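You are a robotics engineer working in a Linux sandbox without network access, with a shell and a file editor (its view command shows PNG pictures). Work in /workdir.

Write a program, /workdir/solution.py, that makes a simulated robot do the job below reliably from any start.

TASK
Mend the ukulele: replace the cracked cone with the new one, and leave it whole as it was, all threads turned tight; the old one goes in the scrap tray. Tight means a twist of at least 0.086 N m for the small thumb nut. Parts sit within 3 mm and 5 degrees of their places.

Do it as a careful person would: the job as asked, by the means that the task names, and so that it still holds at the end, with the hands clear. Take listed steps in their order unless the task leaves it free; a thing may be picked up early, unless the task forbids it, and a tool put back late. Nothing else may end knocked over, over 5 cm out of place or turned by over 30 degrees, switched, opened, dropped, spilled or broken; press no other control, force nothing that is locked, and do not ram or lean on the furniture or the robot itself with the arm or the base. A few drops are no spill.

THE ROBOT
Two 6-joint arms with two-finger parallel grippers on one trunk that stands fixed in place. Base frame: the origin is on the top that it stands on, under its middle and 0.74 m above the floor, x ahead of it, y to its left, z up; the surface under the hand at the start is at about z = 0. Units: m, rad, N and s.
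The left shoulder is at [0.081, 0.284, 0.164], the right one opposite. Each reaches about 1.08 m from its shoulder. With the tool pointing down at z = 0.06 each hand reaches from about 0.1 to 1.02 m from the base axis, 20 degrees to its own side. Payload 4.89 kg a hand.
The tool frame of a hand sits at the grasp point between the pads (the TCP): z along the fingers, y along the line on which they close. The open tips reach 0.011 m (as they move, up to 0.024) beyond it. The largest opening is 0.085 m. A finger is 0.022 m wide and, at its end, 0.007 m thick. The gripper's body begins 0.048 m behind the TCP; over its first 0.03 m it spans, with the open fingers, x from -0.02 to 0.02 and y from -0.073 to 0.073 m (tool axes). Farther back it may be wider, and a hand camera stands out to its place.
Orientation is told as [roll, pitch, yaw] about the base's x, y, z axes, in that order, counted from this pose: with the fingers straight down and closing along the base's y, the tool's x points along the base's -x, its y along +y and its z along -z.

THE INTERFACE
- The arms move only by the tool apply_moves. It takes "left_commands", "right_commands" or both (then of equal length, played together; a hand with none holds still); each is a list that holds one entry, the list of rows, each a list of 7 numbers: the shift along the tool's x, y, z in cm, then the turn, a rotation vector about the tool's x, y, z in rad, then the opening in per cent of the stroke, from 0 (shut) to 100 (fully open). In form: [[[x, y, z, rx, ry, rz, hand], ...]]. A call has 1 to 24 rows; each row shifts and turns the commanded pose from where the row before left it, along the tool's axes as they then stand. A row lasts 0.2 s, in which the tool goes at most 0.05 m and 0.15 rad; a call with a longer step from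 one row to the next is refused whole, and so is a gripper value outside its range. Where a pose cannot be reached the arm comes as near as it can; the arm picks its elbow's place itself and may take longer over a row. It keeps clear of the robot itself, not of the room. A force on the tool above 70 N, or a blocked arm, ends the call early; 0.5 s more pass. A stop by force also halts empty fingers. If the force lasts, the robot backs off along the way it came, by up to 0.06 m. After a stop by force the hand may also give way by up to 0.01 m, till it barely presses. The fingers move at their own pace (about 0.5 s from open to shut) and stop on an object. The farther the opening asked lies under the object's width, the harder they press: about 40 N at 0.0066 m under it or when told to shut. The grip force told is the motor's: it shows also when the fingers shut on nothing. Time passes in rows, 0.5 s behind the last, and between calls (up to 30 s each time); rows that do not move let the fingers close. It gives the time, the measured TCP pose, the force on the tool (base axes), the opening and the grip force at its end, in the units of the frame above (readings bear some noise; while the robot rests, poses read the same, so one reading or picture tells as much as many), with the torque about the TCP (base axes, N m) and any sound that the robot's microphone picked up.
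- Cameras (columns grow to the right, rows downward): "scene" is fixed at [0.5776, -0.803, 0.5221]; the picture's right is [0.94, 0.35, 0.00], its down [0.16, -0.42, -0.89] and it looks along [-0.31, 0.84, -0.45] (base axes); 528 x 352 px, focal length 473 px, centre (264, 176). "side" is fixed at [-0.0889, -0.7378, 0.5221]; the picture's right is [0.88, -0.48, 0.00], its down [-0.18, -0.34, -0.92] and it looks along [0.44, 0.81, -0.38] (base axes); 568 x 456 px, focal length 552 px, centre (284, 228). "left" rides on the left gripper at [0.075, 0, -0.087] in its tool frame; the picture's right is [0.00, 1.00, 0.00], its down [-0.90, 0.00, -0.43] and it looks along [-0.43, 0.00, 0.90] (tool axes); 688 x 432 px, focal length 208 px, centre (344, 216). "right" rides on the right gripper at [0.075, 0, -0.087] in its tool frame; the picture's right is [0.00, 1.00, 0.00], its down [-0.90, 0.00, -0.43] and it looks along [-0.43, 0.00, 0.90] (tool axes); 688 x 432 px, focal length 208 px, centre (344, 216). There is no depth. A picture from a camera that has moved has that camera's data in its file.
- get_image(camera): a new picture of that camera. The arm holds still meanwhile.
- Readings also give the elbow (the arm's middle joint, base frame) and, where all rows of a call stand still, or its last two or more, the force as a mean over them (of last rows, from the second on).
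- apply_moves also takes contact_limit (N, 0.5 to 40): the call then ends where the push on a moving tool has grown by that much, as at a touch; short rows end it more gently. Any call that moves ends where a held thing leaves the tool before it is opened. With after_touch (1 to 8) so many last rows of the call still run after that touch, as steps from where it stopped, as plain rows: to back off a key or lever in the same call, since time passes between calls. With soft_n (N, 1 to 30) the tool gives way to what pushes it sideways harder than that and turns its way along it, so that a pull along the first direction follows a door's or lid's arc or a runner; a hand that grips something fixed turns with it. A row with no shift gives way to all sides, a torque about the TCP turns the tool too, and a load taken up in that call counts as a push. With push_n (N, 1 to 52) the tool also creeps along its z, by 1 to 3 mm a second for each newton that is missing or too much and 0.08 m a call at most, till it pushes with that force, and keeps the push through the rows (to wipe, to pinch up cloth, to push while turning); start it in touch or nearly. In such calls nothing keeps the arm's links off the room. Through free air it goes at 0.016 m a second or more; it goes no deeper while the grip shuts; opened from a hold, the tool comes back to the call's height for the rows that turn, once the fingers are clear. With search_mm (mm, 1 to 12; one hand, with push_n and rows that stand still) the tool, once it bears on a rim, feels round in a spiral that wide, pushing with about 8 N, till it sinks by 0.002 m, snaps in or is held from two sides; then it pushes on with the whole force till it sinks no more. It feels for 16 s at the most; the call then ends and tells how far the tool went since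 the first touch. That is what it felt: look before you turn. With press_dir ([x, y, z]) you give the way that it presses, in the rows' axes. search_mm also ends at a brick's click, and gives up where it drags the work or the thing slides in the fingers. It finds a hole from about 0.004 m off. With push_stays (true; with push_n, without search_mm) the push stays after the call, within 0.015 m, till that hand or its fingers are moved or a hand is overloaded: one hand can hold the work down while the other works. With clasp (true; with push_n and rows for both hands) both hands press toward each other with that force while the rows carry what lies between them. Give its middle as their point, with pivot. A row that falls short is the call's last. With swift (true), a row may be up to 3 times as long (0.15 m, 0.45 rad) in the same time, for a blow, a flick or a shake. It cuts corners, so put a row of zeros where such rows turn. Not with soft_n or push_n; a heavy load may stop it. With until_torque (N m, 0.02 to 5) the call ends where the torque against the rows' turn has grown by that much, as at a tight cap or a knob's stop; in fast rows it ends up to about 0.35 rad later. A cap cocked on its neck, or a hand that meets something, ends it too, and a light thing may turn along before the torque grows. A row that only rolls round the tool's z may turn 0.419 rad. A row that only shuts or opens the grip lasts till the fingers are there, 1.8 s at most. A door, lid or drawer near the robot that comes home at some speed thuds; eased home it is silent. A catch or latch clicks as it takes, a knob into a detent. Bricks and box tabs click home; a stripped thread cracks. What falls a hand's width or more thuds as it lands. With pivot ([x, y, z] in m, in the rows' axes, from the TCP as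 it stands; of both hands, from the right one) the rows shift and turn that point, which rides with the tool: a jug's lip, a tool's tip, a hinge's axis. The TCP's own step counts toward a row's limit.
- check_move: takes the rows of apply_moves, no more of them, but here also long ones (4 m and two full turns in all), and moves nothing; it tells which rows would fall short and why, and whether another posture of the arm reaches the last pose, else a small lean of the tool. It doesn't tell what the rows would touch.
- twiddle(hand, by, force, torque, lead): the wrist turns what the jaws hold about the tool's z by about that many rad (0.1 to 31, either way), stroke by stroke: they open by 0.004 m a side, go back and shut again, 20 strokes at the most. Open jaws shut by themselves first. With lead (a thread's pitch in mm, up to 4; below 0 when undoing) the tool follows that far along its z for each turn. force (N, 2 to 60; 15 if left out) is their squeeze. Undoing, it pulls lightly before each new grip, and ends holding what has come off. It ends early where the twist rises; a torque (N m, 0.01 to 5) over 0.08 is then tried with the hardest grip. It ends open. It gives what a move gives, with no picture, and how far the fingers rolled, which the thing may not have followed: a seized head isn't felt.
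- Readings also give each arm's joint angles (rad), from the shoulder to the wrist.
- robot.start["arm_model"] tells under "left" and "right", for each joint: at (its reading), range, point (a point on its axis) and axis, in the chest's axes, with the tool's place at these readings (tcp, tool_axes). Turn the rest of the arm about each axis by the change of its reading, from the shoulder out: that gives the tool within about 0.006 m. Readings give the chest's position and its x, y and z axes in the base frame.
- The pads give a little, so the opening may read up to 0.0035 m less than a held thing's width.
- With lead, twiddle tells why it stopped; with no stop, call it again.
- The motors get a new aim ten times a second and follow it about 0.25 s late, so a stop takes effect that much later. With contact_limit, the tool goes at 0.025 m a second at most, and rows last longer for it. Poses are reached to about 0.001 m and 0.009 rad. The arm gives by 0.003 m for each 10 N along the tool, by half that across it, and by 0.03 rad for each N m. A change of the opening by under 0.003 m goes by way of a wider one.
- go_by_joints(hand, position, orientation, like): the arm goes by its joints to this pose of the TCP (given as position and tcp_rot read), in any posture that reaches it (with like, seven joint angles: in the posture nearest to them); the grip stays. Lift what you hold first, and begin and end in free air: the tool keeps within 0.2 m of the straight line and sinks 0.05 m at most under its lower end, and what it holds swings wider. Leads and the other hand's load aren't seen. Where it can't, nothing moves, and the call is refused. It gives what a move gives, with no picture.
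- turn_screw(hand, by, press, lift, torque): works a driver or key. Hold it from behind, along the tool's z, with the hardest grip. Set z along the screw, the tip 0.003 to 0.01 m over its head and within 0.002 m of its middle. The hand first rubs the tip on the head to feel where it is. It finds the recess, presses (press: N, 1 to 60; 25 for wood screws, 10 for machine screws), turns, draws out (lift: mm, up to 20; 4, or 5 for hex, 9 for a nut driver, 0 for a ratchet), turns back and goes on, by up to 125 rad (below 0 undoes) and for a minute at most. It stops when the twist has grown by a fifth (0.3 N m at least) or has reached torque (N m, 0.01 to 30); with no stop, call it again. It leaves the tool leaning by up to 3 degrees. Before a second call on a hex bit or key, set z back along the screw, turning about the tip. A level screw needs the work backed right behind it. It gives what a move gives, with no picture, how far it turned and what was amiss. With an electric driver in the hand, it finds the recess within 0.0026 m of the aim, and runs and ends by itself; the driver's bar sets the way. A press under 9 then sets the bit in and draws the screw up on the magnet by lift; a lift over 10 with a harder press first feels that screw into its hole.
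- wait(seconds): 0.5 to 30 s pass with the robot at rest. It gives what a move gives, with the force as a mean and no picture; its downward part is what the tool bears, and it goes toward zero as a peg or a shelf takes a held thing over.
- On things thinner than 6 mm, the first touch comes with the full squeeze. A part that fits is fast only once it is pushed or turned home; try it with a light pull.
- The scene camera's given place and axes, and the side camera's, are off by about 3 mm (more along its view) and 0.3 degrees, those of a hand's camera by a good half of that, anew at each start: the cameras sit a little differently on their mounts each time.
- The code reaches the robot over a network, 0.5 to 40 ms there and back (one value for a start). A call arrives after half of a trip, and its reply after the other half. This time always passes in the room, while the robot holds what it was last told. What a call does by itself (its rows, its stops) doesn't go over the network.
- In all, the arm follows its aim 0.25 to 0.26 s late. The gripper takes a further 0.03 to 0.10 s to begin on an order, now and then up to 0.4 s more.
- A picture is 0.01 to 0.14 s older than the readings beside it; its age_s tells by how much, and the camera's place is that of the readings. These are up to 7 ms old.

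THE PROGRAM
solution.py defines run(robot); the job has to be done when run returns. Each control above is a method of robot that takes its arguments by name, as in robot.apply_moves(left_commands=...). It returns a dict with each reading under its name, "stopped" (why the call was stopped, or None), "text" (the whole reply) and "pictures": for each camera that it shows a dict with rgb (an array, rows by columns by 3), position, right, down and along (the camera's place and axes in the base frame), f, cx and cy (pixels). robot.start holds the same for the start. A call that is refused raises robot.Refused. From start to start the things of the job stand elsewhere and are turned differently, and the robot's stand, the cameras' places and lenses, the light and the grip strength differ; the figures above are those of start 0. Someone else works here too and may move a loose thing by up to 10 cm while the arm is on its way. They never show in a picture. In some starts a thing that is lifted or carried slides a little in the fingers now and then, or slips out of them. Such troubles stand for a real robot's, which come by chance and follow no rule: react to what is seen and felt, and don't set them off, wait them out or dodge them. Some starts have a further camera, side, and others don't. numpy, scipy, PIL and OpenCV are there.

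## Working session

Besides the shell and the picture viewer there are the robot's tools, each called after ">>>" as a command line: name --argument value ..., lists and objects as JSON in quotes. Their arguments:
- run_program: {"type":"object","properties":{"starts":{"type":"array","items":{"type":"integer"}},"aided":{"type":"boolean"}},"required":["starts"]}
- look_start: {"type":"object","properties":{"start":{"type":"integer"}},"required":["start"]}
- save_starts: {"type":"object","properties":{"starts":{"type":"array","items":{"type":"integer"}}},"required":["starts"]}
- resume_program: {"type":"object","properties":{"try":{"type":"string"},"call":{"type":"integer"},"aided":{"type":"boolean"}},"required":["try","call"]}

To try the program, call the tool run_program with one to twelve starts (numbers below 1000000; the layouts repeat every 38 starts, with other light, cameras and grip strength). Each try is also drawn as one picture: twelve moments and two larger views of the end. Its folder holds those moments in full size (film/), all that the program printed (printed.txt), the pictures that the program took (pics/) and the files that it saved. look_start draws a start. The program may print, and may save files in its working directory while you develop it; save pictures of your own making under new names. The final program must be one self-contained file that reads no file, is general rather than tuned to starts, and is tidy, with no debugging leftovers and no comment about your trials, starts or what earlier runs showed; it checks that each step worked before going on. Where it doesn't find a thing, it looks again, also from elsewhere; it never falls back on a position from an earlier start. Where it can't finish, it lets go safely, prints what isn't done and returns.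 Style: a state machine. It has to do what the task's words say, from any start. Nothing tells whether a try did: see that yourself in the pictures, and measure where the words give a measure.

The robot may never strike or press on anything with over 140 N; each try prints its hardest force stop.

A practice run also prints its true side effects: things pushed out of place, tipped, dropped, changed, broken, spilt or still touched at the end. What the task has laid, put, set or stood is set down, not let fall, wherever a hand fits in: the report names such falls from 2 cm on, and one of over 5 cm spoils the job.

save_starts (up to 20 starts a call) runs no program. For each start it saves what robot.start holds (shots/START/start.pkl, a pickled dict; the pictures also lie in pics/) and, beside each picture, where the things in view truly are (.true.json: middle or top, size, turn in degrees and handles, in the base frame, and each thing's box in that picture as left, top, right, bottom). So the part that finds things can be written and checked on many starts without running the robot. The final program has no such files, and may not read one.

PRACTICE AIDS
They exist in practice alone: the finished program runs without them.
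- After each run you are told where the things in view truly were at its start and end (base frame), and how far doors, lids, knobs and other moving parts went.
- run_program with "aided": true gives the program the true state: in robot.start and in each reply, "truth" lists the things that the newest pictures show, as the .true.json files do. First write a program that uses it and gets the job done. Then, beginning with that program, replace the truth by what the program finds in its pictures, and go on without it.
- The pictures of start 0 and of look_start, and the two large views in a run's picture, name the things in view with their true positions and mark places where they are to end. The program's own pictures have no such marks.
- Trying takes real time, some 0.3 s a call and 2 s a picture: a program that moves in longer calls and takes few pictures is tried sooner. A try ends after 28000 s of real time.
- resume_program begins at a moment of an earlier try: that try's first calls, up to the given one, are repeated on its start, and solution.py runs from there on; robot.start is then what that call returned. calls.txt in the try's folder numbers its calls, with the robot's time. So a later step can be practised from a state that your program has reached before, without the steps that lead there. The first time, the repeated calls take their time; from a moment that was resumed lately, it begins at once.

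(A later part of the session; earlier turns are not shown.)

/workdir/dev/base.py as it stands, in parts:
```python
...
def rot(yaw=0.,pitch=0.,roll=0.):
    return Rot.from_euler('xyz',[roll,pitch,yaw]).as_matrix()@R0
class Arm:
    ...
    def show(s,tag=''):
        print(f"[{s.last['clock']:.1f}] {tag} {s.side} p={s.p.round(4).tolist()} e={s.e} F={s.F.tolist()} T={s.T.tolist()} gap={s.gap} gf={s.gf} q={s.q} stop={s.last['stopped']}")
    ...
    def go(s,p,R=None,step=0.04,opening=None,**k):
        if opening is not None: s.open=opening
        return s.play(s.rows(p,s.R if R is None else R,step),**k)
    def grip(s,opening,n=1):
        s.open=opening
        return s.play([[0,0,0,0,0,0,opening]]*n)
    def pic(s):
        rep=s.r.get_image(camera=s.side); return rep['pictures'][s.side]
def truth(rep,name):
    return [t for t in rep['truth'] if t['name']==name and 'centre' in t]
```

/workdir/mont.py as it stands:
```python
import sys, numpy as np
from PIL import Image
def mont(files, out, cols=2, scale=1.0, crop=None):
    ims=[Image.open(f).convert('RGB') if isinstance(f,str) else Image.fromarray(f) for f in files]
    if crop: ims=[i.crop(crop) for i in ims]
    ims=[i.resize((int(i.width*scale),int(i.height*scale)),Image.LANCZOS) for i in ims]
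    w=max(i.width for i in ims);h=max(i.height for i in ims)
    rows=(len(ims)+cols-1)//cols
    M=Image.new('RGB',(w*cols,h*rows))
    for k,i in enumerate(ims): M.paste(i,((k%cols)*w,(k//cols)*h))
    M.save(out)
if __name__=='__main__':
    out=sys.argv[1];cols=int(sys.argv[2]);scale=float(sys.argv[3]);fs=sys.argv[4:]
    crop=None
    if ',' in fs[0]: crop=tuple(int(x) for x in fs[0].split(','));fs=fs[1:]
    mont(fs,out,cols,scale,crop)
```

```bash
cd /workdir; grep -E '^\[[0-9]|fingers rolled|strokes|stopped' runs/004_start0/printed.txt | sed 's/ q=\[[^]]*\]//' | cut -c1-200; ls runs/004_start0/pics | grep png
```

```text
[1.6]  right p=[0.4985, -0.3489, 0.4001] e=[0.004, -0.003, 0.0] F=[-0.4, 0.5, -0.4] T=[0.0, -0.02, 0.02] gap=0.0854 gf=0.1 stop=None
[3.3] go left p=[0.4005, 0.3494, 0.0975] e=[0.0, 0.0, 0.0] F=[0.1, 0.2, -0.2] T=[0.01, -0.03, -0.05] gap=0.0853 gf=0.0 stop=None
[4.4] wait left p=[0.4009, 0.3494, 0.098] e=[0.0, 0.0, 0.0] F=[0.2, -0.6, -0.4] T=[-0.03, -0.01, -0.04] gap=0.0853 gf=0.1 stop=None
[5.9] wait left p=[0.4009, 0.3494, 0.098] e=[0.0, 0.0, 0.0] F=[0.2, -0.5, 0.2] T=[0.01, 0.04, -0.04] gap=0.0853 gf=0.2 stop=None
[6.7] zero row left p=[0.4009, 0.3494, 0.098] e=[0.0, 0.0, 0.0] F=[1.2, 1.0, 0.1] T=[0.0, -0.01, -0.03] gap=0.0853 gf=0.2 stop=None
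[7.4] zero row left p=[0.4009, 0.3494, 0.098] e=[0.0, 0.0, 0.0] F=[0.1, -0.1, -0.1] T=[0.05, 0.0, -0.05] gap=0.0853 gf=0.0 stop=None
[8.3] x+2 left p=[0.381, 0.3484, 0.0998] e=[0.0, 0.0, 0.0] F=[-0.2, -0.1, -0.4] T=[0.01, 0.0, 0.0] gap=0.0853 gf=0.2 stop=None
[9.3] x+2 left p=[0.361, 0.3499, 0.1002] e=[0.0, -0.002, 0.0] F=[-0.7, -0.5, 0.6] T=[0.02, 0.02, 0.04] gap=0.0853 gf=0.0 stop=None
[10.2] x+2 left p=[0.3407, 0.3489, 0.0985] e=[0.0, -0.002, 0.0] F=[0.5, -0.6, -0.2] T=[0.01, 0.01, -0.02] gap=0.0853 gf=0.0 stop=None
[11.8] wait left p=[0.3409, 0.3489, 0.0985] e=[0.0, 0.0, 0.0] F=[0.7, -0.6, -0.6] T=[-0.04, 0.01, 0.0] gap=0.0853 gf=0.0 stop=None
[13.1] x-2 left p=[0.3605, 0.3487, 0.0995] e=[0.0, 0.0, 0.0] F=[-0.4, -0.5, 0.8] T=[-0.01, -0.02, -0.03] gap=0.0853 gf=0.0 stop=None
[14.5] x-2 left p=[0.3803, 0.3495, 0.1014] e=[0.0, 0.0, 0.0] F=[-0.1, 0.0, -0.4] T=[-0.01, -0.01, 0.01] gap=0.0853 gf=0.0 stop=None
[15.8] x-2 left p=[0.4004, 0.3492, 0.0989] e=[0.0, 0.0, 0.0] F=[-0.3, -0.8, -0.2] T=[-0.03, -0.01, 0.01] gap=0.0853 gf=0.1 stop=None
[16.6] y+0.2mm left p=[0.4003, 0.3494, 0.1003] e=[0.0, 0.0, 0.0] F=[0.4, 0.9, -0.6] T=[0.01, -0.02, 0.02] gap=0.0853 gf=0.2 stop=None
[17.3] y+0.2mm left p=[0.3999, 0.3502, 0.1] e=[0.0, 0.0, 0.0] F=[0.2, -0.2, -0.3] T=[0.02, 0.01, 0.05] gap=0.0853 gf=0.1 stop=None
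[18.0] y+0.2mm left p=[0.4, 0.3502, 0.1001] e=[0.0, 0.0, 0.0] F=[0.4, 0.1, -0.1] T=[-0.01, -0.03, 0.0] gap=0.0853 gf=0.1 stop=None
[18.8] y+0.2mm left p=[0.4, 0.3502, 0.1] e=[0.0, 0.0, 0.0] F=[-0.7, -0.3, -0.9] T=[-0.02, 0.0, -0.02] gap=0.0853 gf=0.1 stop=None
[19.5] y+0.2mm left p=[0.3996, 0.3513, 0.1] e=[0.0, 0.0, 0.0] F=[0.1, -0.3, 0.4] T=[-0.02, 0.01, -0.01] gap=0.0853 gf=0.1 stop=None
[20.3] go left p=[0.3997, 0.3502, 0.1] e=[0.0, 0.0, 0.0] F=[0.4, 0.1, 0.6] T=[0.0, -0.01, 0.0] gap=0.0853 gf=0.1 stop=None
[21.0] go left p=[0.3997, 0.3503, 0.1] e=[0.0, 0.0, 0.0] F=[-0.9, -0.4, -1.0] T=[-0.02, -0.01, 0.02] gap=0.0853 gf=0.0 stop=None
[21.8] go left p=[0.4003, 0.3493, 0.1003] e=[0.0, 0.0, 0.0] F=[0.0, 0.0, 0.1] T=[0.0, 0.01, 0.01] gap=0.0853 gf=0.0 stop=None
[23.7] pre left p=[0.4013, 0.3503, 0.0311] e=[0.0, 0.0, 0.0] F=[0.2, 0.4, 0.4] T=[-0.06, -0.02, 0.03] gap=0.0853 gf=0.1 stop=None
[28.8] touch left p=[0.4004, 0.3495, 0.0108] e=[0.0, 0.0, 0.0] F=[0.3, -0.7, -0.1] T=[0.03, 0.01, 0.0] gap=0.0853 gf=0.3 stop=stopped in row 23 (left hand): the force on the tool changed by as much as
[29.9] wait left p=[0.4004, 0.3495, 0.0108] e=[0.0, 0.0, 0.0] F=[-0.5, 0.2, 0.5] T=[-0.02, -0.01, 0.0] gap=0.0853 gf=0.3 stop=None
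[31.5] pre left p=[0.3994, 0.3504, 0.0317] e=[0.0, 0.0, 0.0] F=[0.7, 1.0, 0.0] T=[0.0, -0.03, 0.02] gap=0.0508 gf=0.1 stop=None
[34.6] touch left p=[0.4005, 0.3499, 0.0208] e=[0.0, 0.0, 0.0] F=[-0.2, -0.2, -0.4] T=[0.0, 0.0, -0.03] gap=0.0508 gf=0.1 stop=stopped in row 13 (left hand): the force on the tool changed by as much a
[35.7] wait left p=[0.4005, 0.3499, 0.0209] e=[0.0, 0.0, 0.0] F=[0.2, 0.4, 0.4] T=[-0.01, -0.02, 0.0] gap=0.0508 gf=0.1 stop=None
[37.9] pre left p=[0.3997, 0.3508, 0.0317] e=[0.0, 0.0, 0.0] F=[0.2, 0.2, -0.5] T=[0.02, -0.01, -0.02] gap=0.039 gf=0.2 stop=None
[40.9] touch left p=[0.3996, 0.3499, 0.0227] e=[0.0, 0.0, 0.0] F=[-0.4, 0.9, 0.6] T=[-0.02, 0.02, -0.03] gap=0.039 gf=0.0 stop=stopped in row 12 (left hand): the force on the tool changed by as much a
[41.9] wait left p=[0.3996, 0.3499, 0.0227] e=[0.0, 0.0, 0.0] F=[-0.6, -0.1, 0.7] T=[-0.01, 0.01, -0.01] gap=0.039 gf=0.0 stop=None
[44.1] pre left p=[0.4, 0.3499, 0.0321] e=[0.0, 0.0, 0.0] F=[0.5, 0.2, 0.8] T=[0.02, 0.02, 0.01] gap=0.0252 gf=0.0 stop=None
[46.5] touch left p=[0.4003, 0.3502, 0.0239] e=[0.0, 0.0, 0.0] F=[0.3, 0.7, 0.0] T=[-0.03, -0.01, -0.02] gap=0.0252 gf=0.1 stop=stopped in row 9 (left hand): the force on the tool changed by as much a
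[47.5] wait left p=[0.4003, 0.3502, 0.0239] e=[0.0, 0.0, 0.0] F=[-0.3, 0.2, -0.1] T=[0.01, 0.01, 0.02] gap=0.0252 gf=0.0 stop=None
[49.8] pre left p=[0.3994, 0.3499, 0.032] e=[0.0, 0.0, 0.0] F=[1.2, 0.6, -0.4] T=[-0.03, 0.03, 0.03] gap=0.0173 gf=0.0 stop=None
[52.4] touch left p=[0.3998, 0.3499, 0.0243] e=[0.0, 0.0, 0.0] F=[0.6, -0.6, 0.7] T=[-0.01, -0.02, 0.02] gap=0.0173 gf=0.1 stop=stopped in row 11 (left hand): the force on the tool changed by as much 
[53.5] wait left p=[0.3998, 0.3499, 0.0243] e=[0.0, 0.0, 0.0] F=[0.5, -0.2, -0.3] T=[0.02, -0.01, 0.0] gap=0.0173 gf=0.2 stop=None
[55.7] pre left p=[0.4, 0.3501, 0.0312] e=[0.0, 0.0, 0.0] F=[-0.6, -0.2, -0.8] T=[-0.07, -0.01, -0.02] gap=0.0067 gf=0.1 stop=None
[58.0] touch left p=[0.3987, 0.3511, 0.0243] e=[0.0, 0.0, 0.0] F=[0.1, 0.3, 0.1] T=[-0.02, 0.0, -0.02] gap=0.0067 gf=0.0 stop=stopped in row 9 (left hand): the force on the tool changed by as much as 
[59.1] wait left p=[0.3987, 0.3511, 0.0243] e=[0.0, 0.0, 0.0] F=[0.9, 0.0, 0.9] T=[0.02, -0.01, 0.01] gap=0.0067 gf=0.1 stop=None
[61.3] pre left p=[0.4, 0.3505, 0.032] e=[0.0, 0.0, 0.0] F=[0.0, -0.1, -0.5] T=[-0.01, -0.01, -0.01] gap=0.0 gf=17.8 stop=None
[63.8] touch left p=[0.4013, 0.3483, 0.024] e=[0.0, 0.0, 0.0] F=[-0.1, -0.8, -0.1] T=[0.01, 0.0, -0.02] gap=0.0 gf=17.0 stop=stopped in row 10 (left hand): the force on the tool changed by as much as 
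[64.9] wait left p=[0.4013, 0.3483, 0.024] e=[0.0, 0.0, 0.0] F=[-0.3, 0.8, 1.1] T=[-0.02, -0.01, 0.01] gap=0.0 gf=17.2 stop=None
[70.9]  left p=[0.2396, -0.0738, 0.1238] e=[0.0, 0.0, 0.0] F=[-0.6, -0.6, -0.8] T=[0.0, -0.01, 0.03] gap=0.0339 gf=0.0 stop=None
[73.2]  left p=[0.242, -0.0723, 0.1032] e=[0.0, 0.0, 0.0] F=[0.2, 0.0, 0.2] T=[-0.01, 0.03, -0.01] gap=0.0339 gf=0.0 stop=None
[145.2] tw left p=[0.2404, -0.071, 0.1047] e=[-0.007, 0.011, 1.742] F=[0.5, -0.2, 0.3] T=[-0.01, 0.01, -0.03] gap=0.0276 gf=0.1 stop=None
fingers rolled: -17.453
strokes: 7
[213.9] tw left p=[0.2403, -0.0705, 0.1064] e=[-0.009, 0.005, 1.742] F=[-0.4, 0.8, 0.0] T=[0.02, 0.02, 0.01] gap=0.0276 gf=0.1 stop=None
fingers rolled: -15.708
strokes: 6
[242.9] tw left p=[0.24, -0.0701, 0.111] e=[-0.013, 0.005, 1.74] F=[-0.2, 0.3, 0.0] T=[-0.02, 0.0, 0.0] gap=0.0181 gf=40.0 stop=it has come off its thread and is still held
fingers rolled: -6.283
strokes: 3
stopped: it has come off its thread and is still held
[243.7]  left p=[0.2419, -0.0703, 0.1415] e=[-0.01, 0.005, 1.739] F=[-1.0, 0.1, -0.3] T=[-0.01, 0.02, -0.03] gap=0.0181 gf=39.8 stop=None
000_left.png
000_right.png
000_scene.png
000_side.png
065_left.png
068_left.png
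071_left.png
074_left.png
077_left.png
079_left.png
```

```bash
cd /workdir; P=runs/004_start0/pics; python3 mont.py /tmp/a.png 3 2.6 244,150,444,330 $P/{065,068,071,074,077,079}_left.png; ls -la --time-style=full-iso runs/004_start0/ dev; cat runs/004_start0/calls.txt | tail -15
```

```text
dev:
total 20
drwxr-xr-x 2 agent agent 4096 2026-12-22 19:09:06.336357091 +0000 .
drwxr-xr-x 7 agent agent 4096 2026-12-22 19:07:39.177348525 +0000 ..
-rw-r--r-- 1 agent agent 2188 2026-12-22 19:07:28.624121689 +0000 base.py
-rw-r--r-- 1 agent agent 1094 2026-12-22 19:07:28.626067135 +0000 e1.py
-rw-r--r-- 1 agent agent 1497 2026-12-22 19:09:06.337344611 +0000 e2.py

runs/004_start0/:
total 1668
drwxr-xr-x 4 agent agent    4096 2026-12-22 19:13:33.521332612 +0000 .
drwxr-xr-x 4 agent agent    4096 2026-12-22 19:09:19.537344018 +0000 ..
-rw-r--r-- 1 agent agent    1305 1970-01-01 00:00:00.000000000 +0000 calls.txt
drwxr-xr-x 2 agent agent    4096 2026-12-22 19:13:33.513332612 +0000 film
-rw-r--r-- 1 agent agent 1663861 1970-01-01 00:00:00.000000000 +0000 film.png
drwxr-xr-x 2 agent agent    4096 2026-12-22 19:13:19.616677357 +0000 pics
-rw-r--r-- 1 agent agent   13117 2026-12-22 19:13:19.625333236 +0000 printed.txt
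-rw-r--r-- 1 agent agent    3685 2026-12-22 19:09:19.542825180 +0000 solution.py
50 66.4 s apply_moves
51 70.1 s apply_moves
52 70.9 s apply_moves
53 70.9 s get_image
54 72.4 s apply_moves
55 73.2 s apply_moves
56 73.2 s get_image
57 145.2 s twiddle
58 145.2 s get_image
59 213.9 s twiddle
60 213.9 s get_image
61 242.9 s twiddle
62 243.0 s get_image
63 243.7 s apply_moves
64 243.8 s get_image
```

View /tmp/a.png

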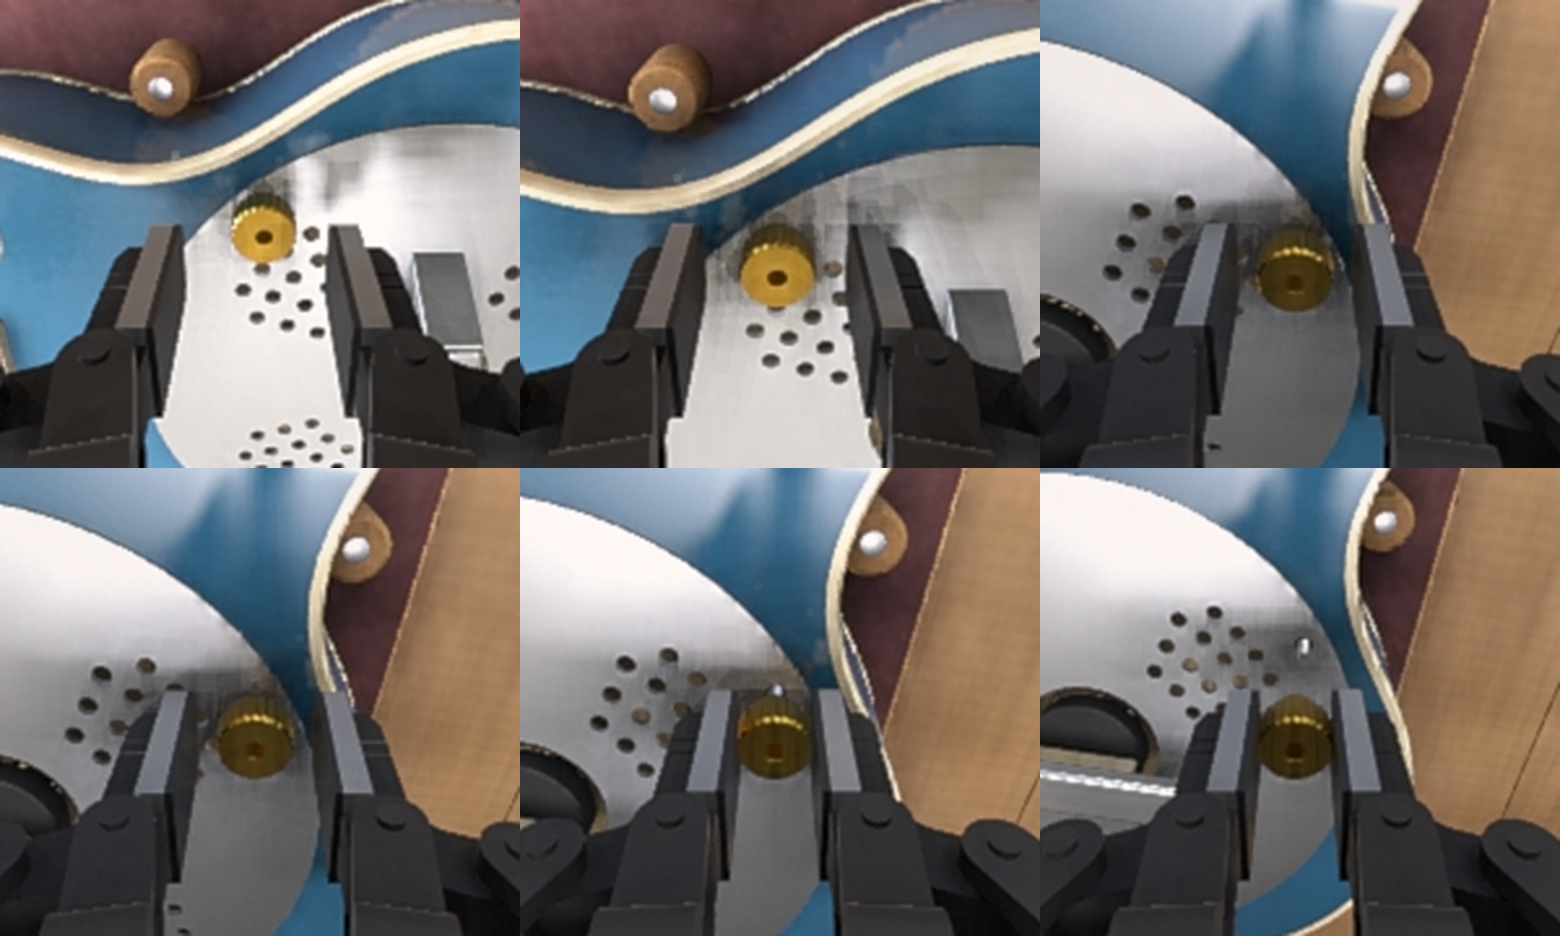

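```bash
cd /workdir; cat > /tmp/c.py <<'E'
import pickle,os,numpy as np,sys
sys.path.insert(0,'/workdir');sys.path.insert(0,'/workdir/dev')
from base import *
from mont import mont
ims=[]
for s in range(0,38,3):
    if not os.path.exists(f'shots/{s}'): continue
    d=pickle.load(open(f'shots/{s}/start.pkl','rb'))
    out=[]
    for h in ('left','right'):
        p=d['pictures'][h];e=d[h+'_tcp_rot'];R=rot(e[2],e[1],e[0])
        out.append(((R.T@(p['position']-d[h+'_position'])*1000).round(1).tolist(),(R.T@p['along']).round(4).tolist(),d['arm_model'][h]['point'][0]))
    print(s,out)
    ims.append(d['pictures']['left']['rgb'][238:278,240:280])
mont(ims,'/tmp/a.png',6,6)
mont([f'shots/{s}/pics/000_side.png' for s in (3,13,22,26,31,32,33,34,37)],'/tmp/b.png',3,0.85)
E
python3 /tmp/c.py
```

```text
0 [([75.3, 0.0, -86.9], [-0.4302, 0.0006, 0.9028], [0.06, 0.42, 0.0]), ([73.6, -1.3, -87.5], [-0.4305, 0.0008, 0.9026], [0.06, -0.42, 0.0])]
3 [([75.3, 0.0, -86.7], [-0.4307, -0.0004, 0.9025], [0.06, 0.42, 0.0]), ([73.0, -0.8, -87.1], [-0.4313, -0.0002, 0.9022], [0.06, -0.42, 0.0])]
6 [([74.6, 0.0, -86.7], [-0.4324, -0.0011, 0.9017], [0.06, 0.42, 0.0]), ([76.0, 1.0, -87.3], [-0.4325, -0.0004, 0.9016], [0.06, -0.42, 0.0])]
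9 [([75.3, 0.1, -86.7], [-0.4307, -0.0002, 0.9026], [0.06, 0.42, 0.0]), ([74.1, -1.1, -87.7], [-0.4311, -0.0009, 0.9023], [0.06, -0.42, 0.0])]
12 [([75.1, 0.0, -86.8], [-0.4308, 0.0004, 0.9025], [0.06, 0.42, 0.0]), ([74.8, 1.6, -87.4], [-0.4307, 0.001, 0.9026], [0.06, -0.42, 0.0])]
15 [([75.0, 0.4, -86.9], [-0.431, -0.0002, 0.9024], [0.06, 0.42, 0.0]), ([76.2, -1.8, -87.5], [-0.4316, 0.0001, 0.902], [0.06, -0.42, 0.0])]
18 [([75.6, -0.1, -86.7], [-0.4294, -0.0016, 0.9031], [0.06, 0.42, 0.0]), ([75.1, 1.9, -87.1], [-0.4296, -0.001, 0.9031], [0.06, -0.42, 0.0])]
21 [([74.4, 0.0, -86.6], [-0.4289, -0.0008, 0.9033], [0.06, 0.42, 0.0]), ([76.6, 0.9, -87.5], [-0.4293, -0.0006, 0.9032], [0.06, -0.42, 0.0])]
24 [([75.1, -0.3, -87.1], [-0.4317, -0.001, 0.9021], [0.06, 0.42, 0.0]), ([74.7, 1.1, -87.3], [-0.4314, -0.001, 0.9021], [0.06, -0.42, 0.0])]
27 [([74.9, 0.0, -86.9], [-0.4295, 0.0006, 0.9031], [0.06, 0.42, 0.0]), ([75.9, 1.2, -87.4], [-0.4299, 0.0006, 0.9029], [0.06, -0.42, 0.0])]
30 [([75.1, 0.4, -86.8], [-0.4323, -0.0018, 0.9018], [0.06, 0.42, 0.0]), ([76.4, -1.2, -87.2], [-0.4324, -0.0023, 0.9017], [0.06, -0.42, 0.0])]
33 [([75.1, -0.4, -86.9], [-0.4314, 0.0007, 0.9022], [0.06, 0.42, 0.0]), ([73.5, 0.9, -87.3], [-0.4313, 0.0005, 0.9022], [0.06, -0.42, 0.0])]
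```

View /tmp/a.png

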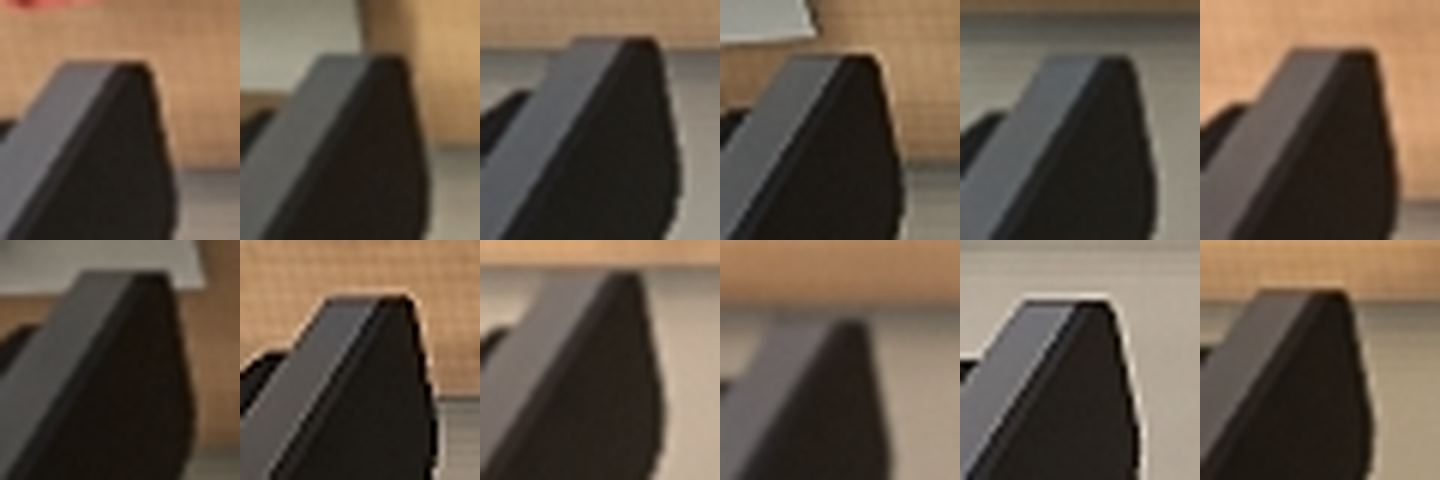

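View /tmp/b.png

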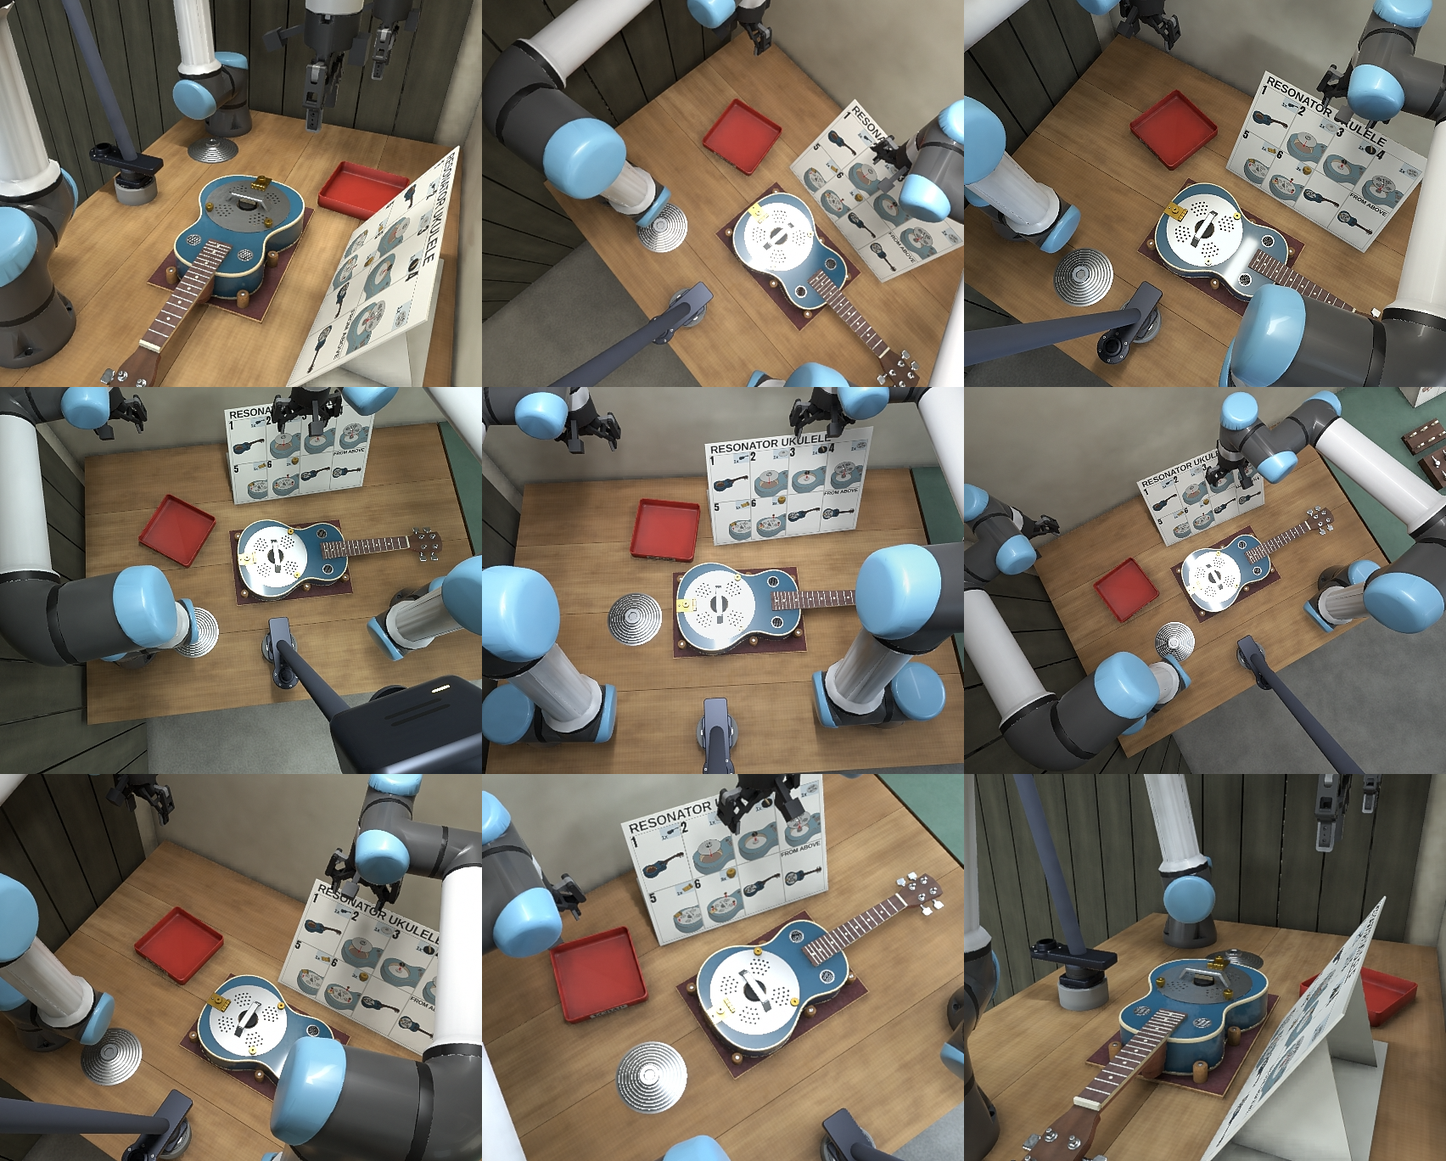

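```bash
cd /workdir; cat > dev/e3.py <<'E'
def alltruth(robot):
    return robot.start['truth']
def run(robot):
    L=Arm(robot,'left');Rr=Arm(robot,'right')
    cone=np.array(truth(robot.start,'new cone')[0]['centre']);c=np.array(truth(robot.start,'cover plate')[0]['centre'])
    print('cone',cone)
    def chk(A,p,R):
        d=A.R.T@(np.array(p)-A.p)*100;rv=Rot.from_matrix(A.R.T@R).as_rotvec()
        try:
            r=robot.check_move(**{A.side+'_commands':[[[*map(float,d),*map(float,rv),100.]]]});print(A.side,p,{k:v for k,v in r.items() if k not in('truth','pictures','text')})
        except robot.Refused as e: print('ref',e)
    L.go([0.35,0.35,0.3],rot(0));Rr.go([0.3,-0.3,0.3],rot(0))
    chk(L,[cone[0],cone[1],0.045],rot(0));chk(L,[cone[0],cone[1],0.15],rot(0))
    L.go([0.5,0.4,0.35],rot(0))
    Rr.go([0.25,0.0,0.25],rot(0));Rr.show()
    for y in (0,math.pi/2,-math.pi/2,2.5):
        chk(Rr,[cone[0],cone[1],0.045],rot(y))
    log=[]
    for A,park in((Rr,[0.4,-0.35,0.35]),(L,[0.5,0.4,0.35])):
        A.go([c[0],c[1],0.25],rot(0))
        for yaw,pit,z in((0,0,0.14),(-1.57,0,0.14),(1.57,0,0.14),(0,0.4,0.16)):
            A.go([c[0],c[1],z],rot(yaw,pit));A.grip(100);p=A.pic()
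            print(A.side,yaw,(1000*A.R.T@(p['position']-A.p)).round(1),(A.R.T@p['along']).round(4),(A.R.T@p['right']).round(4))
            log.append((A.side,A.p.copy(),A.R.copy(),p))
        A.go([c[0],c[1],0.2],rot(0))
        rng=np.random.default_rng(1)
        for t in range(4):
            tg=np.array([c[0],c[1],0.16])+rng.uniform(-0.03,0.03,3);s=''
            for k in range(6):
                A.go(tg if k==0 else A.p+0.7*(tg-A.p),rot(0));s+=str((1000*(A.p-tg)).round(1).tolist())
            print(s,A.e)
        A.go(park,rot(0))
    pickle.dump(log,open('log.pkl','wb'))
E
cat dev/base.py dev/e3.py > solution.py
```

```text
(no output)
```

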